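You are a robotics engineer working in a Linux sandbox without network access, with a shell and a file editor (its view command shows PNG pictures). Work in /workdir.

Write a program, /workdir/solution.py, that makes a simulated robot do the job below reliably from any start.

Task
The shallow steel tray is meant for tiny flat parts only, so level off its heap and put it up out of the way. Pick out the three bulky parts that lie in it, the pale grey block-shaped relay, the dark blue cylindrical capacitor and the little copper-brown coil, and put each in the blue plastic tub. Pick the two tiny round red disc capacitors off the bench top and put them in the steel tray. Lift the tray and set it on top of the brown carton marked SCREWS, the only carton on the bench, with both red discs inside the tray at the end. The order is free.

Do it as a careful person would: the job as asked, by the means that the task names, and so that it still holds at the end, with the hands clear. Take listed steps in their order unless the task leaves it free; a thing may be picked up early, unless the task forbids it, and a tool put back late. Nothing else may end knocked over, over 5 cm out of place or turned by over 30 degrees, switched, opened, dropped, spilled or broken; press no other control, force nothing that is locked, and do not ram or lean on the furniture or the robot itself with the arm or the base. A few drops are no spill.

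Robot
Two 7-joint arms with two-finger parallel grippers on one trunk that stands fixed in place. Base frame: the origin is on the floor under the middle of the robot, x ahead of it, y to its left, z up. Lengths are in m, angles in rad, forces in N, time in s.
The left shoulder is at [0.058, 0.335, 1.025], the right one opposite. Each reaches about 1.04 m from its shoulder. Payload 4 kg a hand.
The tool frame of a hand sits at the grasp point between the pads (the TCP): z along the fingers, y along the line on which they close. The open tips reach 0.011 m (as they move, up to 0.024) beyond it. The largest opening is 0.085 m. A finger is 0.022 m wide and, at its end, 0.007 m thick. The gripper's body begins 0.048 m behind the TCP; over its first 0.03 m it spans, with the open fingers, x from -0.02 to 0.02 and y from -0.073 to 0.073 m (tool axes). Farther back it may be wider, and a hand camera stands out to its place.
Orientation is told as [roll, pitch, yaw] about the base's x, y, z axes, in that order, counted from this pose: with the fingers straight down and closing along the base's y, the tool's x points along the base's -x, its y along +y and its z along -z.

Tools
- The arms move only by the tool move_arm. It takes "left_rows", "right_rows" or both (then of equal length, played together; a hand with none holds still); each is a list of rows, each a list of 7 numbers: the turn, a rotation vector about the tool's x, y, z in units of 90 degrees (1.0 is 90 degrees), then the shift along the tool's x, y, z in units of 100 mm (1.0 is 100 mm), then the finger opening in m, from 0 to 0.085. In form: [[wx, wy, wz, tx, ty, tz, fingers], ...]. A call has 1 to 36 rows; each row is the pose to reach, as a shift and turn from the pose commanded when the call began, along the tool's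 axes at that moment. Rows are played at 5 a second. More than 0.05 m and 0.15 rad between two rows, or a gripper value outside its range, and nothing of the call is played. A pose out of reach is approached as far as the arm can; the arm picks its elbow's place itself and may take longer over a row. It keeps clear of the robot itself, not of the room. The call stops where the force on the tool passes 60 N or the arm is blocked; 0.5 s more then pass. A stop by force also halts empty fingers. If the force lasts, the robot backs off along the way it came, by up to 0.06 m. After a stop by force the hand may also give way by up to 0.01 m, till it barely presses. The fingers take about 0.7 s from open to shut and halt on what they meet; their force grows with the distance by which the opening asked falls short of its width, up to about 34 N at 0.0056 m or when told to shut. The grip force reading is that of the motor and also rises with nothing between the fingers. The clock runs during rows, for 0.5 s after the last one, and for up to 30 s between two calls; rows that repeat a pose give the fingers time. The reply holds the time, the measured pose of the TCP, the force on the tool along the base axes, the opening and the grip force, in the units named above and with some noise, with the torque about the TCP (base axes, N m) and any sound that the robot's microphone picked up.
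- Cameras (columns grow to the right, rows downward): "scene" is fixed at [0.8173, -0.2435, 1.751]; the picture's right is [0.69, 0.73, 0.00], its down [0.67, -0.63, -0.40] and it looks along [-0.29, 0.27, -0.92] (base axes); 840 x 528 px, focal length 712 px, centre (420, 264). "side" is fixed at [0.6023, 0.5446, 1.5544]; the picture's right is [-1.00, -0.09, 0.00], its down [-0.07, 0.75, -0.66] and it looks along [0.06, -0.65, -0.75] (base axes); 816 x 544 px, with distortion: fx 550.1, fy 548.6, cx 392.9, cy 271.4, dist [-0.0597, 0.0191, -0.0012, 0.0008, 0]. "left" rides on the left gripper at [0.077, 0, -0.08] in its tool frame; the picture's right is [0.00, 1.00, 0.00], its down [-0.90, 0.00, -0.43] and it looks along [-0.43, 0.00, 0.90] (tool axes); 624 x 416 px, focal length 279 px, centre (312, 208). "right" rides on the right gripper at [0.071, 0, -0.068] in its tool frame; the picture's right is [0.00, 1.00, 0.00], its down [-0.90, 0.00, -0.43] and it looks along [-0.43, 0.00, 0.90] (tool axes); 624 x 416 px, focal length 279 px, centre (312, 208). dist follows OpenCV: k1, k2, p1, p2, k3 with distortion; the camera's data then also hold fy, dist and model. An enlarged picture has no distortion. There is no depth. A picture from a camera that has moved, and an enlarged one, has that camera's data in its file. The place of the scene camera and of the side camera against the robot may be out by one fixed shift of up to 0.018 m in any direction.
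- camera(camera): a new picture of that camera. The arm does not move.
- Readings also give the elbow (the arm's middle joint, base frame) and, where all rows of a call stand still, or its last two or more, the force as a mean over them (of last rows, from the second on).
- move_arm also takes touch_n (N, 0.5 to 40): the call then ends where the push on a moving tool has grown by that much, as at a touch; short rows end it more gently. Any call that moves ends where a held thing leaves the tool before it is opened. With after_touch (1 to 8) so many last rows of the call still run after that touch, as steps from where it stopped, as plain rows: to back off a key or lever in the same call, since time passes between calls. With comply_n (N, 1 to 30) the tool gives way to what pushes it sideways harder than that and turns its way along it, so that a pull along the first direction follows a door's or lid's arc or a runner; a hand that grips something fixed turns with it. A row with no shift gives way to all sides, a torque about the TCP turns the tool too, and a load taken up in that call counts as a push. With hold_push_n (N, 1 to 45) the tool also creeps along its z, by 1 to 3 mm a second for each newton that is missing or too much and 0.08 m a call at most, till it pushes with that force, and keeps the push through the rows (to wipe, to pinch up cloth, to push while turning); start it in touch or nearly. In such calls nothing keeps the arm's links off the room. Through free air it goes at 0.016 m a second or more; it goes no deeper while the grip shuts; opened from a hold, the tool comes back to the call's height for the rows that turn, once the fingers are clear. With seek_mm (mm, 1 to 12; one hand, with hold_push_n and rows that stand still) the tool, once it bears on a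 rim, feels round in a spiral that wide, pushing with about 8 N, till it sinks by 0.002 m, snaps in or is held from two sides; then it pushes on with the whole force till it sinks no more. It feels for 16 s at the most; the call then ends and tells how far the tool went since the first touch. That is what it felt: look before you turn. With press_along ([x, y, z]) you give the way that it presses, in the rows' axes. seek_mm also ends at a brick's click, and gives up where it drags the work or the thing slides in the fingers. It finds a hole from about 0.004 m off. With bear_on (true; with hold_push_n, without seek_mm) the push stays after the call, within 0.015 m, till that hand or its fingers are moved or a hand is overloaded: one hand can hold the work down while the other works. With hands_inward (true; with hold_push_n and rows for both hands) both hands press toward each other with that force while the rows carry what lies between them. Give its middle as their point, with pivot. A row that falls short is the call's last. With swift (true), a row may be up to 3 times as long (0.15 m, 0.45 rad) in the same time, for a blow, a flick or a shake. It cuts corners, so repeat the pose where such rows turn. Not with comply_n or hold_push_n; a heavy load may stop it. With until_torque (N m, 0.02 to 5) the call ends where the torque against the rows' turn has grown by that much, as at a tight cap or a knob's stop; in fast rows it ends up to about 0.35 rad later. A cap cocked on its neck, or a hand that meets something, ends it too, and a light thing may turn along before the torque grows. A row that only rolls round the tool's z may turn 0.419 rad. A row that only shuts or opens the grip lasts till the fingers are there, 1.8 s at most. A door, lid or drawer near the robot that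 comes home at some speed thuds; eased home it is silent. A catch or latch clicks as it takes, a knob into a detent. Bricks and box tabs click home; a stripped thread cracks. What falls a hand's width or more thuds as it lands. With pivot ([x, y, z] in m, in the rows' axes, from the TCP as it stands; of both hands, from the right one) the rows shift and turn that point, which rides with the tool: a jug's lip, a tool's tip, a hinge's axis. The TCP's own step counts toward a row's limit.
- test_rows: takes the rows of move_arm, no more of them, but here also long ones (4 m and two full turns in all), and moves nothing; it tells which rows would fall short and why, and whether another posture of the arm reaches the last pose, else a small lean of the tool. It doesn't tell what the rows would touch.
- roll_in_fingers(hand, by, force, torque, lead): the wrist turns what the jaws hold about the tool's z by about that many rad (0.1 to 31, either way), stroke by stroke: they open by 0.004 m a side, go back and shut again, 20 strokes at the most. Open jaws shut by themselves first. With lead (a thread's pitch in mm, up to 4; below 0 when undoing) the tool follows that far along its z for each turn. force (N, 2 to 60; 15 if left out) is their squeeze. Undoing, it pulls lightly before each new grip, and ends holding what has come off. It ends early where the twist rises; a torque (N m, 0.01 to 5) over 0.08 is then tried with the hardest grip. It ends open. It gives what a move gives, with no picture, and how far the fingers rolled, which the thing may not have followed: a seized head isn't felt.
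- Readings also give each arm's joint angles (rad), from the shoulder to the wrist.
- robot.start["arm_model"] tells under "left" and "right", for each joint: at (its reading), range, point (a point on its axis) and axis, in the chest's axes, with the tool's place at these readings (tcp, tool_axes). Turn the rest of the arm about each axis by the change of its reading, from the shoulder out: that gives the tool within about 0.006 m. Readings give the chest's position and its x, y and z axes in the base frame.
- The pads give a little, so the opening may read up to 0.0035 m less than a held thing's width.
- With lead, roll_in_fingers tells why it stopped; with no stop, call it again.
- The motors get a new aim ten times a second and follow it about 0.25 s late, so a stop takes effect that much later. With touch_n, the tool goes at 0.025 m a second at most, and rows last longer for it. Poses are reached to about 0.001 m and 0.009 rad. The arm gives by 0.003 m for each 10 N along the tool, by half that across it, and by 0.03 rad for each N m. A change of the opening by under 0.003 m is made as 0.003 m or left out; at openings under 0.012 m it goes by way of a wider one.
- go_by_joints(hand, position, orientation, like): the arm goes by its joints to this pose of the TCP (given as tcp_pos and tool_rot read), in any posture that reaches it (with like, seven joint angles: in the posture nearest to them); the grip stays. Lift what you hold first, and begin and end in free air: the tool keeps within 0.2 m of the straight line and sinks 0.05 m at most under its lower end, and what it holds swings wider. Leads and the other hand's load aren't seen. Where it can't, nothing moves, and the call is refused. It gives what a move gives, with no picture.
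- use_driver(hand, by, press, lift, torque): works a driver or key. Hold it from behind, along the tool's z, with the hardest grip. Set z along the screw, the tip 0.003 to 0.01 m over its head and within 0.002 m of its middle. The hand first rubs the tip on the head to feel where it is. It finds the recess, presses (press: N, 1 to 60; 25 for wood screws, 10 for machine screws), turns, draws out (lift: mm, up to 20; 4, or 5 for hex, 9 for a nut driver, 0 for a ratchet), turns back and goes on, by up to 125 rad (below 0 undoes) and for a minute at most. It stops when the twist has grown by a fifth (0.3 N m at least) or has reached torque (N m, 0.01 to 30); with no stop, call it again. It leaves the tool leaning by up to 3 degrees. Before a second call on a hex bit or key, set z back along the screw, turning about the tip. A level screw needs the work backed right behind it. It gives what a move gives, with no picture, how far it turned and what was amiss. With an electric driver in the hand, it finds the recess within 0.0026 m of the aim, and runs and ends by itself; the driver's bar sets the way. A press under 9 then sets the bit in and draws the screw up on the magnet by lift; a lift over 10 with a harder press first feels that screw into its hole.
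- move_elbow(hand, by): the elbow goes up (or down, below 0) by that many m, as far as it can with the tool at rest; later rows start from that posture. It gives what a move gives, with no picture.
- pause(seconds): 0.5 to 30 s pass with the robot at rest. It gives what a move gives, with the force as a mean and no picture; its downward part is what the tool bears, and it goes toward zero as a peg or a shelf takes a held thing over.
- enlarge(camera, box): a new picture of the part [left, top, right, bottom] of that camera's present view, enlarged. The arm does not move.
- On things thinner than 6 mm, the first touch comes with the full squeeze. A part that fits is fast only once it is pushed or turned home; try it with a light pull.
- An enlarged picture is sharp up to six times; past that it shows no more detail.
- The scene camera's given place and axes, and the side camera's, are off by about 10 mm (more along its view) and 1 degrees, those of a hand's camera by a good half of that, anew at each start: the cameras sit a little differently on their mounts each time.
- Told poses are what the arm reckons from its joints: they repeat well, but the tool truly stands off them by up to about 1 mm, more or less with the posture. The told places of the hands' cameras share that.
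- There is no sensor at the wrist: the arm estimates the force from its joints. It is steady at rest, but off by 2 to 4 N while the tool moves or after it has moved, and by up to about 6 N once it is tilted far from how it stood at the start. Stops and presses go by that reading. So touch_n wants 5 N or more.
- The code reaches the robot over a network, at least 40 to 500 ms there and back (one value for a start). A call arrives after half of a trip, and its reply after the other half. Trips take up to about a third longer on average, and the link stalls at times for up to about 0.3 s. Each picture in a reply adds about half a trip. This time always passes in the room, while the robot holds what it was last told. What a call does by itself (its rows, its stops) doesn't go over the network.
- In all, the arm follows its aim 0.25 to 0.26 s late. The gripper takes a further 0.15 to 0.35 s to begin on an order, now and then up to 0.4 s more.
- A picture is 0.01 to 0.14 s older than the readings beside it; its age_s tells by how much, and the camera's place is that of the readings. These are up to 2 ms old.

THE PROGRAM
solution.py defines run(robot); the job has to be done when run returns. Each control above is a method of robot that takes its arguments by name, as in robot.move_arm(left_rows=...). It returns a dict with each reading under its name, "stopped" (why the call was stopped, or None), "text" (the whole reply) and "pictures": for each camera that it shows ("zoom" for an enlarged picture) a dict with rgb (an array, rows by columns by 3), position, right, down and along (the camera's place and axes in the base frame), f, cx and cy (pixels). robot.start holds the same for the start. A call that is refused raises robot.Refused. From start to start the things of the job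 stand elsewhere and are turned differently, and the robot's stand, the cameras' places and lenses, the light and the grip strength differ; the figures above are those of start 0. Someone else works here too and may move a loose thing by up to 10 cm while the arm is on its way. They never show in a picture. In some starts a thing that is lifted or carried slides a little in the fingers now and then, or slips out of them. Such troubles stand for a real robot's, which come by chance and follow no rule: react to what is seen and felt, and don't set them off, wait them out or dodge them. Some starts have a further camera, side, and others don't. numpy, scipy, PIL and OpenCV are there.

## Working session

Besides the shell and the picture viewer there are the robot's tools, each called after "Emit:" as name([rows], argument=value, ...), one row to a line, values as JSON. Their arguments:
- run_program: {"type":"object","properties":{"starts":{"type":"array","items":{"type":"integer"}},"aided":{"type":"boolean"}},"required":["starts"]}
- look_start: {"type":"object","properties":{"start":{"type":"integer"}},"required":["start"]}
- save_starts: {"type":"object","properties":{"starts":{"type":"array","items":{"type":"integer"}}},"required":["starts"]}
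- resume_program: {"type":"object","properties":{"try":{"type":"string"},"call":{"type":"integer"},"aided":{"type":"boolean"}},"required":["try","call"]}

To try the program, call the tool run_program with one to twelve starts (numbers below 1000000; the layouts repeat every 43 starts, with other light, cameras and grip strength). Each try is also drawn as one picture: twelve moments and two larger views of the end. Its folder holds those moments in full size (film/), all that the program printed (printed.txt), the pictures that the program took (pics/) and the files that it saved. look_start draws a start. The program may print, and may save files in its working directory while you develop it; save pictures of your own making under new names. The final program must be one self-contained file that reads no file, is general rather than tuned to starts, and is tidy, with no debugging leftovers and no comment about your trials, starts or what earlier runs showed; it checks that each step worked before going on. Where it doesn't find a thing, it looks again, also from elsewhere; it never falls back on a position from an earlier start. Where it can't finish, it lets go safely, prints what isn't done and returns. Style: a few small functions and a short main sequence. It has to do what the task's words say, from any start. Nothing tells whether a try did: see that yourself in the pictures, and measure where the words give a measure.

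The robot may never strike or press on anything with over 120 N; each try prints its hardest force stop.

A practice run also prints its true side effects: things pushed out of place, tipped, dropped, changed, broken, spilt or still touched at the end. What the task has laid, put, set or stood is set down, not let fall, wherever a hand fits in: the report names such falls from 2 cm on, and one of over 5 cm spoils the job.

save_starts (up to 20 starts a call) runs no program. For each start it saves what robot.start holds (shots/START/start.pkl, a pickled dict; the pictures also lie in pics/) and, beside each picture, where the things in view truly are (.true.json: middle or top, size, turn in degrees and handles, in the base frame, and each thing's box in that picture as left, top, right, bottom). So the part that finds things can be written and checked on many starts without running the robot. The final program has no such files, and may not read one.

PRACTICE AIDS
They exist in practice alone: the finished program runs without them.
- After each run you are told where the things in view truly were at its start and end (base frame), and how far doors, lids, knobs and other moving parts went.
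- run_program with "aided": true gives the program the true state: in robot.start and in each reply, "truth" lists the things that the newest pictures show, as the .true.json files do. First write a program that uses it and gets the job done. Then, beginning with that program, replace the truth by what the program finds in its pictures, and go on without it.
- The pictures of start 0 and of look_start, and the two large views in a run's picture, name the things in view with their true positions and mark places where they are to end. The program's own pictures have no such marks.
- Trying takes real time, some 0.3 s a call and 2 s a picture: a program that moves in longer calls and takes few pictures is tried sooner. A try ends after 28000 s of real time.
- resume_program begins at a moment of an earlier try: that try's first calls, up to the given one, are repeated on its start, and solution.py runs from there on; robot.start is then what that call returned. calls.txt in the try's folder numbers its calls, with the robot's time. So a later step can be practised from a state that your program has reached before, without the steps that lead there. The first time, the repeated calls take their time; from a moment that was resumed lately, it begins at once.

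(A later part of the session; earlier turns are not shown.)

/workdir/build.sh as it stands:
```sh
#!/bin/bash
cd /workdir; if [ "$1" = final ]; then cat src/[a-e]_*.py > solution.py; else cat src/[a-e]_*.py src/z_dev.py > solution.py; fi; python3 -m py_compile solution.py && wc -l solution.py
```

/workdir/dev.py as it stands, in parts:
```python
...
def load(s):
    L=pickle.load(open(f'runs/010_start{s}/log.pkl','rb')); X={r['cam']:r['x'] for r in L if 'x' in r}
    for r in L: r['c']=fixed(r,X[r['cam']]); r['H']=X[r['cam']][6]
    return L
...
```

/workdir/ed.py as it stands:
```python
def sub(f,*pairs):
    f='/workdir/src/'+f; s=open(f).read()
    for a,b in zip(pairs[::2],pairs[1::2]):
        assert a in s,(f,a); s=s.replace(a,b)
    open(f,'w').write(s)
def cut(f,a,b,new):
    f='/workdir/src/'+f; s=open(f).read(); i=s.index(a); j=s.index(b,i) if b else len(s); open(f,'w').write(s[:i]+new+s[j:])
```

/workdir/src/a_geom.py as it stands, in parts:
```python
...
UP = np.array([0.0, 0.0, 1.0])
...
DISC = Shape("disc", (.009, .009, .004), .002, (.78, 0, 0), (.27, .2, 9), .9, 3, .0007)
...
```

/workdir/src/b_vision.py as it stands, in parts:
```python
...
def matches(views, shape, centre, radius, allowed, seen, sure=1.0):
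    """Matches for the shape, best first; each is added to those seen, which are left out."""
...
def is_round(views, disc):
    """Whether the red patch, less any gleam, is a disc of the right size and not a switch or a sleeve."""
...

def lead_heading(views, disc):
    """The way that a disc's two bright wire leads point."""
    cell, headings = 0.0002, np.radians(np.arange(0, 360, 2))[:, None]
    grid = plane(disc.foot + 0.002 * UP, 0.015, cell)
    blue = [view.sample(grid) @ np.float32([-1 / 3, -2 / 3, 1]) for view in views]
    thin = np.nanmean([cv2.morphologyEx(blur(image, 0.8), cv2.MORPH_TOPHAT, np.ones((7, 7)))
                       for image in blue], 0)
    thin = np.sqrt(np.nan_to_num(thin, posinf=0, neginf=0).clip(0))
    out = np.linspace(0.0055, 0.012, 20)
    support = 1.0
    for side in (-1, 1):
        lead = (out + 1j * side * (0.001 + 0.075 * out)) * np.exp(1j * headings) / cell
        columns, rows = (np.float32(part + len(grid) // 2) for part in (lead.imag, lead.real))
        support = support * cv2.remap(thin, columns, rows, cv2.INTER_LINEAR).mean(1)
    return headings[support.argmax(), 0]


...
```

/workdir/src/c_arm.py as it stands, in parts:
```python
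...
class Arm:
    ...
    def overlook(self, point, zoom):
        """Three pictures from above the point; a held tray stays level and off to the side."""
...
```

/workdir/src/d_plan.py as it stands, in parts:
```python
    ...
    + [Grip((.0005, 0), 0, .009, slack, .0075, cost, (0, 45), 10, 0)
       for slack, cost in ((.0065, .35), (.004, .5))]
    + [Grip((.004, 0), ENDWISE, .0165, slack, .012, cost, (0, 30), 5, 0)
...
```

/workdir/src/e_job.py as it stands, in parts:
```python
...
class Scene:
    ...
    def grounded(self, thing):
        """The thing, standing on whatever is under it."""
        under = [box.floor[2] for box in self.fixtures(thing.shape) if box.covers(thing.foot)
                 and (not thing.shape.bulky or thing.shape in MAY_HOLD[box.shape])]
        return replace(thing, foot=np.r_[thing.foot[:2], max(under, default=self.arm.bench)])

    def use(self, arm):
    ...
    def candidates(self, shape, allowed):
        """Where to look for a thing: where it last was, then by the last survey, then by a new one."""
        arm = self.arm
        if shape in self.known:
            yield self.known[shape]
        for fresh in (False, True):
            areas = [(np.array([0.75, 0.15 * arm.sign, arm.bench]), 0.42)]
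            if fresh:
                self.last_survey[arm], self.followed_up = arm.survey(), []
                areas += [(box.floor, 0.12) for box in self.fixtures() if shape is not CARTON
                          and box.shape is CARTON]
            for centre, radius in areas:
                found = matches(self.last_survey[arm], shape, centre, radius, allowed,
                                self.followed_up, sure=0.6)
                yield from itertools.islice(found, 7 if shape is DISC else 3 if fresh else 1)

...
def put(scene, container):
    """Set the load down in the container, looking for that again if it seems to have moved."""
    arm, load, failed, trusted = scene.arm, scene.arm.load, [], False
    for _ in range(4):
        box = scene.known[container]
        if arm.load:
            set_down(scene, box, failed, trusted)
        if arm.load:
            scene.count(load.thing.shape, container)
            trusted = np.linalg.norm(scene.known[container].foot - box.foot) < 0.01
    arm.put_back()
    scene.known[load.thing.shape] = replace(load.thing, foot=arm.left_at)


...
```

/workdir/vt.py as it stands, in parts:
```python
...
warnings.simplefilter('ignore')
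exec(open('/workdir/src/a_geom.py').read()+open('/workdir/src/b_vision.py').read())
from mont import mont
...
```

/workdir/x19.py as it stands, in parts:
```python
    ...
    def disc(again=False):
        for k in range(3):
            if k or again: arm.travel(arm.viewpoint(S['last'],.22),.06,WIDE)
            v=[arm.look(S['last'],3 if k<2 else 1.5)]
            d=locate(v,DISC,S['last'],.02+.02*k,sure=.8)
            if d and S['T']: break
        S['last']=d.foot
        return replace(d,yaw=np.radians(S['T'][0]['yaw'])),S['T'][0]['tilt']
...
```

View /tmp/m.png

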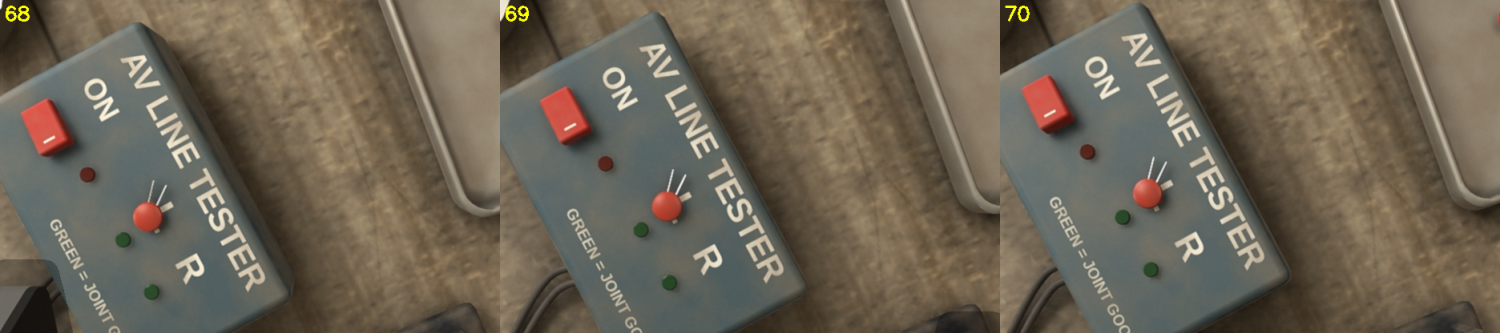

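```bash
cd /workdir && python3 - <<'E'
from ed import *
sub('b_vision.py','def lead_heading(','''def perched_discs(views, centre, allowed):
    """Discs near the centre that lie at its height or on top of something, best first."""
    found = (matches(views, DISC, centre + height * UP, 0.08, allowed, [])
             for height in np.arange(0, 0.06, 0.002))
    discs = [disc for some in found for disc in itertools.islice(some, 4) if is_round(views, disc)]
    return sorted(discs, key=lambda disc: -disc.score)


def lead_heading(''')
sub('e_job.py','''        """The thing, standing on whatever is under it."""
''','''        """The thing, standing on whatever is under it; a disc seen higher up stays there."""
''','''        return replace(thing, foot=np.r_[thing.foot[:2], max(under, default=self.arm.bench)])
''','''        ground = max(under, default=self.arm.bench)
        if thing.shape is DISC and thing.foot[2] > ground + 0.005:
            return thing
        return replace(thing, foot=np.r_[thing.foot[:2], ground])
''','''            yield self.known[shape]
''','''            yield self.known[shape]
            if shape is DISC:
                point = np.r_[self.known[DISC].foot[:2], arm.bench]
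                yield from perched_discs(arm.overlook(point, 1.6), point, allowed)[:1]
''','''    scene.known[load.thing.shape] = replace(load.thing, foot=arm.left_at)
''','''    scene.known[load.thing.shape] = scene.grounded(replace(load.thing, foot=arm.left_at * (1, 1, 0)))
''')
sub('d_plan.py','for slack, cost in ((.0065, .35), (.004, .5))]','for slack, cost in ((.0065, .5), (.004, .65))]')
E
./build.sh
```

```text
1102 solution.py
```

```bash
cd /workdir && ls && cat build.sh && wc -l src/*.py && cat src/a_geom.py src/b_vision.py
```

```text
__pycache__
base.py
build.sh
choose28.py
dev.py
dl.sh
ed.py
fid.py
fid2.py
fid3.py
fid4.py
fid5.py
fid6.py
fid7.py
fid8.py
fo.py
fo2.py
lg.py
lit.py
lit2.py
lit3.py
m1.py
mont.py
pics
probe2.py
r1.py
r2.py
r3.py
runs
shots
show.sh
sim.py
sm.sh
solution.py
src
start0
t1.py
t10.py
t11.py
t12.py
t13.py
t2.py
t3.py
t4.py
t5.py
t6.py
t7.py
t8.py
t9.py
tab.py
tab2.py
vt.py
x15.py
x17.py
x19.py
x22.py
x23.py
x24.py
x28.py
xd.py
xr.py
xr2.py
xr3.py
xr4.py
xr5.py
xr6.py
xr7.py
xs.py
#!/bin/bash
cd /workdir; if [ "$1" = final ]; then cat src/[a-e]_*.py > solution.py; else cat src/[a-e]_*.py src/z_dev.py > solution.py; fi; python3 -m py_compile solution.py && wc -l solution.py
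  159 src/a_geom.py
  264 src/b_vision.py
  202 src/c_arm.py
  166 src/d_plan.py
  225 src/e_job.py
   86 src/z_dev.py
 1102 total
"""Move the tray's bulky parts to the tub, put the two red discs in the tray, set it on the carton.

Everything is found with the hand cameras, which are first calibrated against the bench top.
Poses are 4x4 matrices in the base frame; lengths are in m and angles in rad.
"""
import contextlib
import itertools
import warnings
from dataclasses import dataclass, replace

import cv2
import numpy as np
from scipy.optimize import least_squares
from scipy.spatial import ConvexHull
from scipy.spatial.transform import Rotation

UP = np.array([0.0, 0.0, 1.0])
WRIST, REACH = 0.3095, 0.722    # TCP to wrist, and farthest wrist from the shoulder
MOST_SPIN = np.radians(128)     # of the camera's side, away from straight outward
USUAL_POSTURE = [0, 0.4, -0.6, 1.4, 0.2, 1.4, 2.5]
HALF_PAD, WIDE = 0.011, 0.085
HOVER = 0.06                    # the last look is taken this far back from a grip
HIGH, LOW = 0.15, 0.09          # heights of travel above the bench: over the carton, over the rest
BENCH_GUESS = 0.76              # only aims the first pictures; the height is then measured
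THIN_LITTER, LITTER = 0.0025, 0.0065    # the heights of resistors and wires, and of screws
ATTEMPTS = 7
FELL_SHORT = "the arm fell short"

# Survey pictures: aim x, aim y (mirrored for the right hand), distance, spin and lean in degrees.
SURVEY = [(0.72, 0.22, 0.34, -110, 10), (0.72, 0.10, 0.28, -55, 15), (0.74, 0.05, 0.36, 0, 25),
          (0.74, 0.30, 0.36, 0, 25), (0.68, 0.25, 0.30, 55, 15), (0.74, 0.20, 0.34, 105, 10)]


@dataclass(frozen=True)
class Shape:
    """How a kind of thing looks; a tone is log(R/G), log(G/B), log brightness against the bench."""
    name: str
    size: tuple         # length, width, height
    outline: float      # the height at which its outline shows from above
    tone: tuple
    spread: tuple       # how far its tone may stray
    least_score: float
    zoom: float = 1.0   # of the close looks
    bite: float = 0.0   # the height at which the pads are centred on it
    wall: float = 0.0   # thickness of wall and floor, if it is hollow

    @property
    def bulky(self):
        return self.size[0] > 0.05


TRAY = Shape("tray", (.130, .090, .020), .019, (-.08, -.12, 0), (.07, .07, 9), .8, 1, .011, .004)
TUB = Shape("tub", (.130, .070, .040), .040, (-.28, -.62, 0), (.2, .25, 9), .8, wall=.005)
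CARTON = Shape("carton", (.190, .150, .090), .090, (.09, .15, .25), (.06, .07, .5), .65)
RELAY = Shape("relay", (.028, .020, .022), .022, (-.07, -.17, .5), (.05, .05, .25), .8, 1.6, .009)
COIL = Shape("coil", (.016, .011, .011), .006, (.40, .21, 0), (.17, .17, 9), .8, 1.6, .005)
CAPACITOR = Shape("capacitor", (.030, .014, .014), .007, (-.10, -.60, -.3), (.08, .2, .5), .8, 1.6, .006)
DISC = Shape("disc", (.009, .009, .004), .002, (.78, 0, 0), (.27, .2, 9), .9, 3, .0007)


@dataclass(frozen=True)
class Thing:
    """A thing as it was seen: the middle of its foot and the heading of its length."""
    shape: Shape
    foot: np.ndarray
    yaw: float = 0.0
    score: float = 0.0

    @property
    def pose(self):
        return frame(self.foot, Rotation.from_euler("z", self.yaw))

    @property
    def floor(self):
        """The middle of the surface on which other things lie in it or on it."""
        return self.foot + (self.shape.wall or self.shape.size[2]) * UP

    def covers(self, points, margin=0.0):
        """Which of the points are within its footprint, grown by the margin."""
        local = np.abs(apply(np.linalg.inv(self.pose), points))
        return (local[..., :2] < np.array(self.shape.size[:2]) / 2 + margin).all(-1)

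    def takes(self, shape, points):
        """At which of the points a thing of that shape would be well in it or on it."""
        return self.covers(points, -shape.size[1] / 4)


# ---------------------------------------------------------------- geometry

def frame(position, rotation):
    """Poses from positions and rotations, one or many."""
    matrix = rotation.as_matrix()
    poses = np.zeros(matrix.shape[:-2] + (4, 4))
    poses[..., :3, :3], poses[..., :3, 3], poses[..., 3, 3] = matrix, position, 1
    return poses


def attitude(heading, lean=0.0, roll=0.0):
    """Fingers down, with the camera's side toward the heading and the fingers leaning that way."""
    angles = np.broadcast_arrays(heading, -lean, roll + np.pi)
    return Rotation.from_euler("ZYX", np.stack(angles, -1))


def apply(poses, points):
    if poses.ndim == 2:
        return points @ poses[:3, :3].T + poses[:3, 3]
    return points @ poses[:, :3, :3].transpose(0, 2, 1) + poses[:, None, :3, 3]


def shifted(poses, offset):
    poses = poses.copy()
    poses[..., :3, 3] += offset
    return poses


def backed(poses, distance):
    return shifted(poses, -np.asarray(distance)[..., None] * poses[..., :3, 2])


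def wrap(angle, period=2 * np.pi):
    return (angle + period / 2) % period - period / 2


def plane(centre, half, cell):
    """A level square grid of points; its rows run along x and its columns along y."""
    steps = np.arange(-round(half / cell), round(half / cell) + 1) * cell
    return centre + np.stack(np.broadcast_arrays(steps[:, None], steps, 0.0), -1)


def combinations(*choices):
    return np.array(list(itertools.product(*choices))).T


def block(low, high, spacing):
    """Points that fill a box."""
    counts = np.ceil(np.abs(np.subtract(high, low)) / spacing).astype(int) + 1
    return combinations(*map(np.linspace, low, high, counts)).T


def tip(opening):
    """How far the finger tips reach beyond the TCP."""
    return np.sqrt(0.0572 ** 2 - (opening / 2 - 0.005) ** 2) - 0.0332


def fingers(opening):
    """Points on the fingers, as a list of convex pieces from the pads back to the links."""
    inner, end = opening / 2, tip(opening)
    boxes = [((-.011, inner, end), (.011, inner + .007, end - .004), .002),
             ((-.011, inner, end - .004), (.011, inner + .007, end - .036), .007),
             ((-.007, inner + .008, end - .006), (.007, inner + .013, end - .036), .007),
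             ((-.012, inner + .010, end - .039), (.012, inner + .021, end - .042), .011),
             ((-.014, inner + .005, end - .044), (.014, inner + .031, end - .05), .01),
             ((-.020, 0, -.045), (.020, max(.062, inner + .031), -.07), .02)]
    return [block(*box) * (1, side, 1) for box in boxes for side in (-1, 1)]


def gripper(opening):
    """Points on the fingers, the gripper's body and its camera."""
    return np.vstack([*fingers(opening), block((-.04, -.04, -.095), (.093, .04, -.08), .027)])


# ---------------------------------------------------------------- seeing

def tones(rgb):
    red, green, blue = np.log(rgb.astype(np.float32) + 8).transpose(2, 0, 1)
    return np.dstack([red - green, green - blue, (red + green + blue) / 3])


def camera_pose(picture):
    axes = np.column_stack([picture[axis] for axis in ("right", "down", "along")])
    return frame(picture["position"], Rotation.from_matrix(axes))


def blur(image, sigma):
    return cv2.GaussianBlur(image, (0, 0), sigma)


class View:
    """A hand camera's picture; hidden lists the convex pieces of the hand and its load."""

    def __init__(self, picture, head, hidden):
        self.rgb, self.focal = picture["rgb"], picture["f"]
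        self.centre = np.array([picture["cx"], picture["cy"]]) - 0.5
        self.head, self.hidden = head, hidden
        self.camera = self.told = camera_pose(picture)
        self.tone = None

    def corrected(self, error):
        """The camera's true pose, given the shift and turn of its mount."""
        mount = frame(error[:3], Rotation.from_rotvec(error[3:6]))
        return self.head @ mount @ np.linalg.inv(self.head) @ self.told

    def develop(self, error, bench_tone):
        """Apply the calibration and blank out what the hand hides."""
        self.camera = self.corrected(error)
        mask = np.zeros(self.rgb.shape[:2], np.uint8)
        for points in self.hidden:
            hull = cv2.convexHull(self.pixels(points).astype(np.int32))
            cv2.fillConvexPoly(mask, hull, 1)
            cv2.polylines(mask, [hull], True, 1, int(self.focal / 25))
        self.tone = blur(tones(self.rgb) - np.float32(bench_tone), 0.6)
        self.tone[mask > 0] = np.nan
        return self

    def pixels(self, points):
        local = apply(np.linalg.inv(self.camera), points)
        return self.focal * local[..., :2] / np.maximum(local[..., 2:], 0.01) + self.centre

    def sample(self, grid):
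        """The tones at a grid of points; NaN where the picture doesn't show them."""
        return cv2.remap(self.tone, self.pixels(grid).astype(np.float32), None,
                         cv2.INTER_LINEAR, borderValue=[np.nan] * 3)


def matched_rays(views):
    """For each feature that two views share: their indices, and its ray in either camera."""
    sift = cv2.SIFT_create(2000, contrastThreshold=0.015, enable_precise_upscale=True)
    features = [sift.detectAndCompute(cv2.cvtColor(view.rgb, cv2.COLOR_RGB2GRAY), None)
                for view in views]
    pairs, rays = [], []
    for pair in itertools.combinations(range(len(views)), 2):
        for best, second in cv2.BFMatcher().knnMatch(*(features[i][1] for i in pair), k=2):
            if best.distance < 0.8 * second.distance:
                pairs.append(pair)
                rays.append([[*(features[i][0][k].pt - views[i].centre) / views[i].focal, 1]
                             for i, k in zip(pair, (best.queryIdx, best.trainIdx))])
    return np.array(pairs), np.array(rays)


def fit_mount(views):
    """The error of the camera's mount and points on the bench top, or None if the views don't agree."""
    pairs, rays = matched_rays(views)

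    def sights(error, chosen):
        cameras = np.array([view.corrected(error) for view in views])[pairs[chosen]]
        return cameras[..., :3, 3], np.einsum("nkab,nkb->nka", cameras[..., :3, :3], rays[chosen])

    def crossings(error, chosen=slice(None)):
        origin, ray = sights(error, chosen)
        normal, base = np.cross(ray[:, 0], ray[:, 1]), origin[:, 1] - origin[:, 0]
        area = np.linalg.norm(normal, axis=1)
        depth = (np.cross(base, ray[:, 1]) * normal).sum(1) / area ** 2
        return (base * normal).sum(1) / area, origin[:, 0, 2] + depth * ray[:, 0, 2]

    def on_bench(error):
        origin, ray = sights(error, likely)
        return origin + ray * ((error[6] - origin[..., 2]) / ray[..., 2])[..., None]

    gap, height = crossings(np.zeros(6))
    likely = (abs(gap) < 0.025) & (abs(height - BENCH_GUESS) < 0.15)
    rough = least_squares(lambda error: crossings(error, likely)[0] * 1000, np.zeros(6),
                          loss="cauchy", f_scale=0.5, x_scale=0.01, bounds=(-0.04, 0.04)).x
    gap, height = crossings(rough)
    likely &= abs(gap) < 0.0015
    bench = max(height[likely], key=lambda z: (abs(height[likely] - z) < 0.002).sum(), default=0)
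    likely &= abs(height - bench) < 0.003
    if likely.sum() < 60:
        return None
    fit = least_squares(lambda error: np.diff(on_bench(error)[..., :2], axis=1).ravel() * 1000,
                        [*rough, bench], loss="cauchy", f_scale=0.4, x_scale=0.01)
    return (fit.x[:6], on_bench(fit.x)[:, 0]) if np.median(abs(fit.fun)) < 0.5 else None


def bench_tone(views, error, points):
    """The usual tone of the bench top round those of its points that lie straight ahead."""
    points = points[np.argsort(abs(points[:, 1]))[:len(points) // 4]]
    patches = points[:, None] + block((-0.008, -0.008, 0), (0.008, 0.008, 0), 0.004)
    return np.nanmedian([view.develop(error, 0).sample(patches) for view in views], (0, 1, 2))


def finger_offset(view, tool, opening):
    """How far from their reckoned place the picture shows the plain faces of the two finger tips."""
    edges = np.linalg.norm(np.gradient(blur(tones(view.rgb), 1.5), axis=(0, 1)), axis=(0, 3)) ** 0.5
    offsets = block((-0.003, -0.003, 0), (0.003, 0.003, 0), 0.0001) @ tool[:3, :3].T

    def strength(*corners):
        points = block(*corners, 0.0007) + (HALF_PAD, opening / 2, tip(opening) - 0.003)
        points = apply(tool, np.vstack([points, points * (1, -1, 1)])) + offsets[:, None]
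        return cv2.remap(edges, np.float32(view.pixels(points)), None, cv2.INTER_LINEAR).mean(1)

    sides = sum(strength((0, y, -.001), (0, y, -.006)) for y in (.0018, .0067))
    end, face = strength((0, .0005, 0), (0, .006, 0)), strength((0, .003, -.001), (0, .0055, -.005))
    return offsets[(sides + 2 * end - 3 * face).argmax()]


def evidence(views, shape, grid, cell):
    """Over all views: how like the shape each point is coloured, and the tone's steps in x, y."""
    reach = max(1, round(0.0007 / cell))
    total = seen = 0
    for view in views:
        tone = view.sample(grid)
        likeness = np.exp(-(((tone - shape.tone) / shape.spread) ** 2).sum(-1) / 2)
        steps = [np.roll(tone, reach, axis) - np.roll(tone, -reach, axis) for axis in (0, 1)]
        layers = np.dstack([np.float32(likeness), *steps])
        total, seen = total + np.nan_to_num(layers), seen + np.uint8(np.isfinite(layers))
    return total / (np.float32(0.75) * seen + 0.25 * len(views))


def outline_scores(layers, yaw, length, width):
    """How well a rectangle of this size (in cells) fits at each cell, by colour and by edges."""
    size = layers.shape[:2]
    turn = cv2.getRotationMatrix2D(((size[0] - 1) / 2,) * 2, -np.degrees(yaw), 1)
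    layers = cv2.warpAffine(layers, turn, size)

    def mean(image, rows, columns):
        return cv2.blur(image, (int(columns) // 2 * 2 + 1, int(rows) // 2 * 2 + 1))

    def edges(steps, rows, columns, axis, span):
        strength = np.linalg.norm(mean(steps, rows, columns), axis=-1)
        strength /= strength + 0.2
        return sum(np.roll(strength, side * round(span / 2), axis) for side in (-1, 1))

    rim = 0.25 * width + 2
    share = length * width / ((length + rim) * (width + rim))
    inside = mean(layers[..., 0], length, width)
    around = (mean(layers[..., 0], length + rim, width + rim) - share * inside) / (1 - share)
    along = np.float32(np.cos(yaw)) * layers[..., 1:4] + np.float32(np.sin(yaw)) * layers[..., 4:]
    across = np.float32(np.cos(yaw)) * layers[..., 4:] - np.float32(np.sin(yaw)) * layers[..., 1:4]
    sides = edges(along, 1, 0.7 * width, 0, length) + edges(across, 0.8 * length, 1, 1, width)
    return cv2.warpAffine(inside - around + sides / 4, turn, size, flags=cv2.WARP_INVERSE_MAP | 1)


def anywhere(points):
    return np.ones(points.shape[:-1], bool)


def outside(things, margin):
    """A test for points that none of the things covers."""
    return lambda points: anywhere(points) & ~np.any([t.covers(points, margin) for t in things], 0)


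def best_fit(views, shape, centre, radius, cell, yaws, allowed=anywhere):
    length, width, _ = shape.size
    grid = plane(centre, radius + 0.8 * length, cell)
    layers = evidence(views, shape, grid + shape.outline * UP, cell)
    barred = (np.linalg.norm(grid - centre, axis=-1) > radius) | ~allowed(grid)
    fits = []
    for yaw in yaws:
        scores = outline_scores(layers, yaw, length / cell, width / cell)
        scores[barred] = -1
        fits.append(Thing(shape, grid.reshape(-1, 3)[scores.argmax()], yaw, scores.max()))
    return max(fits, key=lambda thing: thing.score)


def locate(views, shape, centre, radius, allowed=anywhere, sure=1.0):
    """The best match for the shape standing at the centre's height within the radius, or None."""
    cell = min(shape.size[1] / 9, 0.002)
    turns = 1 if shape is DISC else 45 if shape.bulky else 12
    rough = best_fit(views, shape, centre, radius, cell, np.arange(turns) * np.pi / turns, allowed)
    yaws = rough.yaw + np.linspace(-1, 1, min(turns, 13)) * np.pi / turns
    fine = best_fit(views, shape, rough.foot, 2.5 * cell, cell / 4, yaws, allowed)
    return fine if fine.score > sure * shape.least_score else None


def matches(views, shape, centre, radius, allowed, seen, sure=1.0):
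    """Matches for the shape, best first; each is added to those seen, which are left out."""
    def unseen(points):
        return allowed(points) & outside([t for t in seen if t.shape is shape], 0.008)(points)

    while thing := locate(views, shape, centre, radius, unseen, sure):
        seen.append(thing)
        yield thing


def is_round(views, disc):
    """Whether the red patch, less any gleam, is a disc of the right size and not a switch or a sleeve."""
    cell = 0.0004
    red = evidence(views, DISC, plane(disc.foot + DISC.outline * UP, 0.011, cell), cell)[..., 0] > 0.3
    for outline in cv2.findContours(np.uint8(red), cv2.RETR_EXTERNAL, cv2.CHAIN_APPROX_SIMPLE)[0]:
        radius, area = cv2.minEnclosingCircle(outline)[1], cv2.contourArea(cv2.convexHull(outline))
        if 0.0042 < radius * cell < 0.0062 and area > 0.6 * np.pi * radius ** 2:
            return True
    return False


def perched_discs(views, centre, allowed):
    """Discs near the centre that lie at its height or on top of something, best first."""
    found = (matches(views, DISC, centre + height * UP, 0.08, allowed, [])
             for height in np.arange(0, 0.06, 0.002))
    discs = [disc for some in found for disc in itertools.islice(some, 4) if is_round(views, disc)]
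    return sorted(discs, key=lambda disc: -disc.score)


def lead_heading(views, disc):
    """The way that a disc's two bright wire leads point."""
    cell, headings = 0.0002, np.radians(np.arange(0, 360, 2))[:, None]
    grid = plane(disc.foot + 0.002 * UP, 0.015, cell)
    blue = [view.sample(grid) @ np.float32([-1 / 3, -2 / 3, 1]) for view in views]
    thin = np.nanmean([cv2.morphologyEx(blur(image, 0.8), cv2.MORPH_TOPHAT, np.ones((7, 7)))
                       for image in blue], 0)
    thin = np.sqrt(np.nan_to_num(thin, posinf=0, neginf=0).clip(0))
    out = np.linspace(0.0055, 0.012, 20)
    support = 1.0
    for side in (-1, 1):
        lead = (out + 1j * side * (0.001 + 0.075 * out)) * np.exp(1j * headings) / cell
        columns, rows = (np.float32(part + len(grid) // 2) for part in (lead.imag, lead.real))
        support = support * cv2.remap(thin, columns, rows, cv2.INTER_LINEAR).mean(1)
    return headings[support.argmax(), 0]


def relief(views, grid):
    """How high the bulky things stand above the grid, by stereo."""
    heights, costs = np.arange(0, 0.05, 0.002), []
    for height in heights:
        samples = [view.sample(grid + height * UP) for view in views]
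        gaps = [first - second for first, second in itertools.combinations(samples, 2)]
        gap = np.nanmean([abs(gap - np.nanmedian(gap[::4, ::4], (0, 1))).sum(-1) for gap in gaps], 0)
        costs.append(blur(np.nan_to_num(gap, nan=np.nanmedian(gap)), 1.5))
    costs = np.array(costs)
    costs[1:] = 1.25 * costs[1:] + np.median(costs[0]) * (0.2 + 15 * heights[1:, None, None])
    tall = cv2.morphologyEx(np.float32(heights[costs.argmin(0)]), cv2.MORPH_OPEN, np.ones((7, 7)))
    return tall * (tall > LITTER)


def litter(views, disc, grid):
    """Where small things lie round the disc: their edges are crisp, the bench's marks soft or tiny."""
    samples = [view.sample(grid + 0.0015 * UP) for view in views]
    detail = [blur(np.linalg.norm(tone - blur(tone, 1.5), axis=-1), 1.5) for tone in samples]
    ahead, aside, _ = np.moveaxis(apply(np.linalg.inv(disc.pose), grid), -1, 0)
    own = (np.hypot(ahead, aside) < 0.0066) | (abs(ahead - 0.007) < 0.007) & (abs(aside) < 0.0042)
    _, labels, stats, _ = cv2.connectedComponentsWithStats(np.uint8((np.nanmean(detail, 0) > 0.04) & ~own))
    areas = stats[labels, cv2.CC_STAT_AREA] * np.linalg.norm(grid[1, 0] - grid[0, 0]) ** 2
    return cv2.erode(np.uint8((labels > 0) & (areas > 0.000009)), np.ones((3, 3))) > 0
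```

```bash
cd /workdir && cat src/c_arm.py src/d_plan.py
```

```text
# ---------------------------------------------------------------- moving

class Arm:
    """One arm with its gripper and its hand camera."""

    def __init__(self, robot, side):
        self.robot, self.side, self.reading = robot, side, robot.start
        self.sign = 1 if side == "left" else -1
        self.shoulder = np.add(robot.start["chest position"], (0.058, 0.335 * self.sign, 0))
        self.mount = np.linalg.inv(self.pose) @ camera_pose(robot.start["pictures"][side])
        self.calibration = None     # the mount's error and the bench's tone
        self.bench = BENCH_GUESS
        self.opening = WIDE
        self.load = None
        self.left_at = None         # where the last load was let go or lost

    @property
    def pose(self):
        turn = Rotation.from_euler("xyz", self.reading[f"{self.side}_tool_rot"])
        return frame(self.reading[f"{self.side}_tcp_pos"], turn * Rotation.from_euler("y", np.pi))

    @property
    def width(self):
        return self.reading[f"{self.side}_grip_width"]

    def holds(self, grip):
        gone = "left the tool" in (self.reading["stopped"] or "")
        pressing = self.reading[f"{self.side}_grip_force"] > 1.5
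        return pressing and not gone and 0.0012 + 0.7 * grip.squeeze < self.width < grip.width + 0.014

    def bearing(self, points):
        return np.arctan2(points[..., 1] - self.shoulder[1], points[..., 0] - self.shoulder[0])

    def wrist(self, poses):
        return poses[..., :3, 3] - WRIST * poses[..., :3, 2] - self.shoulder

    def reaches(self, poses):
        heading = np.arctan2(poses[..., 1, 0], poses[..., 0, 0])
        spin = wrap(heading - self.bearing(poses[..., :3, 3]))
        return (np.linalg.norm(self.wrist(poses), axis=-1) < REACH) & (abs(spin) < MOST_SPIN)

    def drawn_in(self, pose):
        """The pose, moved toward the shoulder if it is out of reach."""
        wrist = self.wrist(pose)
        allowed = np.sqrt((REACH + 0.006) ** 2 - wrist[2] ** 2) / np.hypot(*wrist[:2])
        return shifted(pose, min(allowed - 1, 0) * wrist * (1, 1, 0))

    def unfold(self, pose):
        """A pose as place, lean and spin, which can be blended without overwinding the wrist."""
        axis = np.cross(pose[:3, 2], UP)
        lean = axis / np.sinc(np.arccos(min(-pose[2, 2], 1)) / np.pi)
        x, y, _ = Rotation.from_rotvec(-lean).apply(pose[:3, 0])
        middle = self.bearing(pose[:3, 3]) - 0.4 * self.sign
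        return np.r_[pose[:3, 3], lean, middle + wrap(np.arctan2(y, x) - middle)]

    def go(self, *waypoints, step=0.04, rest=2, **guard):
        """Move through the waypoints; returns why the move was stopped, or None."""
        path = []
        for start, end in itertools.pairwise(map(self.unfold, [self.pose, *waypoints])):
            count = max(np.linalg.norm((end - start)[:3]) / step,
                        np.linalg.norm((end - start)[3:]) / (3 * max(step, 0.01)))
            path += list(np.linspace(start, end, int(count) + 2)[1:])
        path = np.array(path + path[-1:] * rest)
        poses = frame(path[:, :3], Rotation.from_rotvec(path[:, 3:6]) * attitude(path[:, 6]))
        for chunk in np.array_split(poses, len(poses) // 36 + 1):
            moves = np.linalg.inv(self.pose) @ chunk
            turns = Rotation.from_matrix(moves[:, :3, :3]).as_rotvec() / (np.pi / 2)
            rows = np.column_stack([turns, moves[:, :3, 3] * 10, np.full(len(chunk), self.opening)])
            self.reading = self.robot.move_arm(**{f"{self.side}_rows": rows.tolist()}, **guard)
            if self.load and not self.holds(self.load.grip):
                self.forget_load()
                return "the load is gone"
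            if self.reading["stopped"]:
                return self.reading["stopped"]
            if np.linalg.norm(self.unfold(self.pose) - self.unfold(chunk[-1])) > 0.03:
                return FELL_SHORT
        return None

    def travel(self, target, height=HIGH, opening=None):
        """Go up, across with the TCP at least this high above the bench, and down to the target."""
        if self.reading[f"{self.side}_joint angles"][1] < 0 and not self.load:
            self.unwind()
        up, over = (self.drawn_in(shifted(pose, max(self.bench + height - pose[2, 3], 0) * UP))
                    for pose in (self.pose, target))
        if self.load or opening in (None, self.opening):
            return self.go(up, over, self.drawn_in(target), step=0.02 if self.load else 0.04)
        self.go(up, rest=0)
        self.opening = opening
        return self.go(over, rest=3) or self.go(self.drawn_in(target))

    def unwind(self):
        """Go back to the starting pose in the usual posture, where the shoulder is far from its stops."""
        position, orientation = (self.robot.start[f"{self.side}_{name}"] for name in ("tcp_pos", "tool_rot"))
        self.go(self.drawn_in(shifted(self.pose, (position[2] - self.pose[2, 3]) * UP)))
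        with contextlib.suppress(self.robot.Refused):
            self.reading = self.robot.go_by_joints(hand=self.side, position=position,
                                                   orientation=orientation, like=USUAL_POSTURE)

    def park(self):
        self.travel(frame((0.48, 0.45 * self.sign, self.bench + 0.3), attitude(0.0)), opening=WIDE)

    def set_fingers(self, opening):
        self.opening = opening
        self.go(self.pose, rest=4)

    def touch_down(self, pose, force=5):
        """Go gently along the fingers till they meet something; returns how far above the pose."""
        self.go(backed(pose, 0.006), step=0.005, rest=0, touch_n=force + 3)
        self.go(backed(pose, -0.006), step=0.0015, rest=0, touch_n=force)
        return self.pose[2, 3] - pose[2, 3]

    def take(self, thing, grip, pose):
        """Feel for the floor beside the thing, grip it and lift it a little; let go if that fails."""
        if self.touch_down(pose) < 0.006:
            self.go(backed(self.pose, -0.0005 if thing.shape is DISC else thing.shape.bite / 4))
            self.set_fingers(grip.squeeze)
            if self.holds(grip):
                self.load = Load(thing, grip, self.pose)
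                self.go(self.drawn_in(shifted(self.pose, 0.015 * UP)), step=0.005)
        if not self.load:
            self.let_go(grip.width + grip.slack)

    def forget_load(self):
        if self.load:
            self.left_at, self.load = apply(self.pose, self.load.points.mean(0)), None

    def let_go(self, opening):
        self.forget_load()
        self.set_fingers(opening)
        self.go(backed(self.pose, 0.045), step=0.015, rest=0)

    def put_back(self):
        """Return the load, if there is one, to where it was taken from."""
        if load := self.load:
            self.travel(backed(load.taken, HOVER))
            self.touch_down(load.taken)
            self.let_go(load.release)

    def viewpoint(self, point, distance, spin=0.0, lean=0.445):
        """The pose that puts the camera this far from the point; by default right above it."""
        bearing = self.bearing(point)
        pose = frame(point, attitude(bearing, lean) * Rotation.from_euler("z", -spin))
        camera = pose @ self.mount
        return shifted(pose, point - camera[:3, 3] - distance * camera[:3, 2])

    def look(self, point=None, zoom=1, masked=True):
        """A picture from where the hand is, enlarged round the point."""
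        pose = self.pose
        head = pose @ self.mount
        if zoom == 1:
            picture = self.robot.camera(camera=self.side)["pictures"][self.side]
        else:
            whole = View(self.robot.start["pictures"][self.side], head, [])
            whole.camera, size = head, np.array(whole.rgb.shape[1::-1])
            middle = whole.pixels(point).clip(size / zoom / 2, size - size / zoom / 2)
            box = np.r_[middle - size / zoom / 2, middle + size / zoom / 2].astype(int).tolist()
            picture = self.robot.enlarge(camera=self.side, box=box)["pictures"]["zoom"]
        pieces = fingers(self.width) + ([self.load.points] if self.load else [])
        view = View(picture, head, [apply(pose, piece) for piece in pieces if masked])
        return view.develop(*self.calibration) if self.calibration else view

    def look_past_fingers(self, point, zoom):
        """A picture for exact aiming: its camera is placed by the finger tips that it shows."""
        tips = apply(self.pose, np.array([HALF_PAD, 0, tip(self.width)]))
        view = self.look((point + tips) / 2, zoom, masked=False)
        view.camera = shifted(view.camera, -finger_offset(view, self.pose, self.width))
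        return view

    def overlook(self, point, zoom):
        """Three pictures from above the point; a held tray stays level and off to the side."""
        above, spread = self.viewpoint(point, 0.26), 0.025
        if self.load and self.load.thing.shape is TRAY:
            offset = (point - self.pose[:3, 3]) * (1, 1, 0) + 0.05 * UP
            above, spread = shifted(self.pose, offset), 0.07
        views = []
        for offset in ((0, -1, 0), (0, 1, 0), (-1.8, 0, 0)):
            self.travel(shifted(above, spread * np.array(offset)), opening=WIDE)
            views.append(self.look(point, zoom))
        return views

    def survey(self, nearer=0.0):
        """Wide pictures of this arm's side of the bench, from several sides."""
        views = []
        for x, y, distance, spin, lean in SURVEY:
            point = np.array([x - nearer, y * self.sign, self.bench])
            self.travel(self.viewpoint(point, distance, *np.radians([spin * self.sign, lean])),
                        opening=WIDE)
            views.append(self.look())
        return views

    def calibrate(self):
        """Survey the bench till the camera's mount and the bench's height are known."""
        views = []
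        for nearer in (0, 0.03, -0.03):
            views += self.survey(nearer)
            if result := fit_mount(views):
                error, points = result
                self.calibration, self.bench = (error, bench_tone(views, error, points)), points[0, 2]
                return [view.develop(*self.calibration) for view in views]
        return []


# ---------------------------------------------------------------- choosing poses

@dataclass(frozen=True)
class Grip:
    """A way to take a thing: the spot between the pads and their heading, in the thing's frame."""
    spot: tuple
    heading: float
    width: float
    slack: float = 0.010    # the fingers come down this much wider
    squeeze: float = 0.0    # the opening asked for to hold it
    cost: float = 0.0
    leans: tuple = (0, 45)  # least and most lean, most skew and most roll, in degrees
    skew: int = 10
    roll: int = 10
    backward: float = 0.0   # the added cost of fingers that point against the thing's heading

    def tilts(self):
        """Every allowed flip, skew, lean and roll of the hand."""
        leans = np.arange(self.leans[0], self.leans[1] + 1, 2.5)
        return np.radians(combinations((0, 180), range(-self.skew, self.skew + 1, 5),
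                                       {*leans, *-leans}, range(-self.roll, self.roll + 1, 5)))


ENDWISE = np.pi / 2
GRIPS = {
    RELAY: [Grip((0, 0), 0, .020), Grip((0, 0), ENDWISE, .028, cost=.2)],
    COIL: [Grip((0, 0), 0, .0115), Grip((0, 0), 0, .0115, .005, cost=.2),
           Grip((0, 0), ENDWISE, .018, .018, cost=1.5)],
    CAPACITOR: [Grip((0, 0), 0, .0145), Grip((0, 0), 0, .0145, .005, cost=.2),
                Grip((0, 0), ENDWISE, .033, .018, cost=1.5)],
    # A disc is held lightly, best with the pads' corners where its leads leave it.
    DISC: [Grip((x, 0), 0, .009, slack, .0055, cost + 100 * abs(x - .007), (30, 45), skew, 0, 0.15)
           for x in (.006, .007, .008)
           for slack, skew, cost in ((.0065, 10, 0), (.004, 5, .15), (.011, 35, .1))]
    + [Grip((.0005, 0), 0, .009, slack, .0075, cost, (0, 45), 10, 0)
       for slack, cost in ((.0065, .5), (.004, .65))]
    + [Grip((.004, 0), ENDWISE, .0165, slack, .012, cost, (0, 30), 5, 0)
       for slack, cost in ((.0075, 1.2), (.0045, 1.4))],
    TRAY: [Grip((x, y), 0, .003, .014, cost=12 * abs(x), skew=0, roll=0)
           for x in (-.03, -.015, 0, .015, .03) for y in (-.043, .043)]
    + [Grip((x, y), ENDWISE, .003, .014, cost=.4 + 12 * abs(y), skew=0, roll=0)
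       for x in (-.063, .063) for y in (-.015, 0, .015)],
}


@dataclass(frozen=True)
class Load:
    """What a hand holds: the thing as it lay, the grip, and the tool's pose as it was taken."""
    thing: Thing
    grip: Grip
    taken: np.ndarray

    @property
    def points(self):
        """Points on the thing, in the tool's frame."""
        length, width, height = self.thing.shape.size
        box = block((-length / 2, -width / 2, 0), (length / 2, width / 2, height), length / 8)
        return apply(np.linalg.inv(self.taken) @ self.thing.pose, box)

    @property
    def release(self):
        return self.grip.width + 0.007


def distance_to(mask, cell):
    return cv2.distanceTransform(np.uint8(~mask), cv2.DIST_L2, 5) * cell


class Terrain:
    """How crowded the space above a spot is, in layers that are thinnest near the floor."""
    CELL, HALF, HEIGHT, LAYERS = 0.001, 0.13, 0.1, 60

    def __init__(self, centre, things, views=(), target=None):
        self.centre, grid = centre, plane(centre, self.HALF, self.CELL)
        top, gap = np.zeros(grid.shape[:2]), 1.0
        if target:
            top = relief(views, plane(target.foot, self.HALF, self.CELL)) + target.foot[2]
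            top[target.covers(grid, 0.006 if target.shape.bulky else 0.002)] = 0
        if target and target.shape is DISC:
            fine = plane(target.foot, self.HALF, self.CELL / 3)
            gap = distance_to(litter(views, target, fine), self.CELL / 3)[::3, ::3]
        for thing in sorted(things, key=lambda thing: thing.foot[2]):
            top[thing.covers(grid)] = thing.foot[2] + thing.shape.size[2]
            top[thing.covers(grid, -thing.shape.wall)] = thing.floor[2]
        self.crowding = np.zeros((self.LAYERS + 1, *top.shape))
        for layer in range(self.LAYERS):
            height = self.HEIGHT * (layer / self.LAYERS) ** 2
            solid = top > centre[2] + max(height, 0.002)
            room = distance_to(solid, self.CELL) - distance_to(~solid, self.CELL)
            self.crowding[layer] = 3 * (1 - room / (0.0045 + height / 20)).clip(0, 3) ** 2
            for litter_height, weight in ((THIN_LITTER, 4), (LITTER, 0.5)):
                room = np.hypot(gap, max(height - litter_height, 0))
                self.crowding[layer] += weight * (1 - room / 0.003).clip(0) ** 2

    def cost(self, points):
        x, y, z = np.moveaxis(points - self.centre, -1, 0)
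        index = np.array([np.sqrt(abs(z) / self.HEIGHT) * self.LAYERS,
                          (x + self.HALF) / self.CELL + 0.5, (y + self.HALF) / self.CELL + 0.5])
        cells = np.ravel_multi_index(index.astype(int), self.crowding.shape, mode="clip")
        return self.crowding.take(cells).max(-1, initial=0)


def cheapest(arm, terrain, poses, costs, points, failed):
    """Slide the poses down to the floor; the cost and pose of the best that is in reach and new."""
    corners = points[ConvexHull(points).vertices]
    lowest = (poses[:, 2, :3] @ corners.T).min(1) + poses[:, 2, 3]
    poses = backed(poses, (lowest - terrain.centre[2]) / poses[:, 2, 2])
    for pose in failed:
        difference = (poses - pose)[:, :3] * (1, 3, 1, 70)
        costs = costs + 0.8 * np.exp(-(difference ** 2).sum((1, 2)))
    order = np.argsort(costs)
    order = order[arm.reaches(poses[order])]
    least, best = np.inf, None
    for chunk in np.array_split(order, len(order) // 500 + 1):
        for some in (points[:0], points[::23], points):
            totals = costs[chunk] + terrain.cost(apply(poses[chunk], some))
            chunk, totals = chunk[totals < least], totals[totals < least]
        if len(chunk):
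            least, best = totals.min(), poses[chunk[totals.argmin()]]
    return least, best


def plan_pick(arm, terrain, thing, failed, least_lean=0.0):
    """The pose and grip of the clearest way to take the thing."""
    plans = []
    for grip in GRIPS[thing.shape]:
        flip, skew, lean, roll = grip.tilts()
        poses = frame(apply(thing.pose, np.r_[grip.spot, thing.shape.bite]),
                      attitude(thing.yaw + grip.heading + flip + skew, lean, roll))
        from_corner = np.minimum(thing.shape.bite / 2 / np.sin(abs(lean) + 1e-6), HALF_PAD)
        poses = shifted(poses, np.copysign(HALF_PAD - from_corner, lean)[:, None] * poses[:, :3, 0])
        costs = (grip.cost + 2 * (abs(lean) - 0.3) ** 2 + 0.1 * (lean < 0) + 2.5 * skew ** 2
                 + grip.backward * (lean * np.cos(flip) < 0)
                 + 12 * roll ** 2 + 30 * (least_lean - lean).clip(0) * (least_lean > 0))
        points = np.vstack([gripper(grip.width + grip.slack), *fingers(grip.width)[:4]])
        plans.append((*cheapest(arm, terrain, poses, costs, points, failed), grip))
    return min(plans, key=lambda plan: plan[0])[1:]


def plan_put(arm, terrain, container, spots, failed):
    """The clearest pose that sets the load on one of the spots (x, y, cost) of the container."""
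    load = arm.load
    _, lean, roll = Rotation.from_matrix(load.taken[:3, :3] * (1, -1, -1)).as_euler("ZYX")
    tilts = [0] if load.thing.shape is TRAY else [-20, -10, 0, 10, 20]
    heading, more_lean, more_roll = np.radians(combinations(range(0, 360, 10), tilts, tilts))
    heading += container.yaw
    poses = frame(container.floor + load.thing.shape.size[2] / 2 * UP,
                  attitude(heading, more_lean - lean, more_roll + roll))
    poses = shifted(poses, -poses[:, :3, :3] @ load.points.mean(0))
    costs = 2 * (more_lean ** 2 + more_roll ** 2) + 0.03 * wrap(heading - arm.bearing(container.foot)) ** 2
    poses = np.vstack([shifted(poses, container.pose[:3, :2] @ spot[:2]) for spot in spots])
    costs = np.concatenate([costs + spot[2] for spot in spots])
    way_in = [load.points - (0, 0, back) for back in (0, 0.015, 0.03)]
    return cheapest(arm, terrain, poses, costs, np.vstack([gripper(load.release), *way_in]), failed)[1]


def free_spots(container, contents):
    """Spots (x, y, cost) in the container: the tub is filled from its ends, others from the middle."""
    if container.shape is TUB:
        x, y = combinations(np.linspace(-.048, .048, 33), np.linspace(-.012, .012, 5))
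        return np.column_stack([x, y, 20 * (.048 - abs(x)) * (len(contents) < 2)])
    x, y = combinations(np.linspace(-.03, .03, 5), (-.015, 0, .015))
    points = apply(container.pose, np.column_stack([x, y, 0 * x]))
    return np.column_stack([x, y, 15 * np.hypot(x, y) + ~outside(contents, 0.018)(points)])
```

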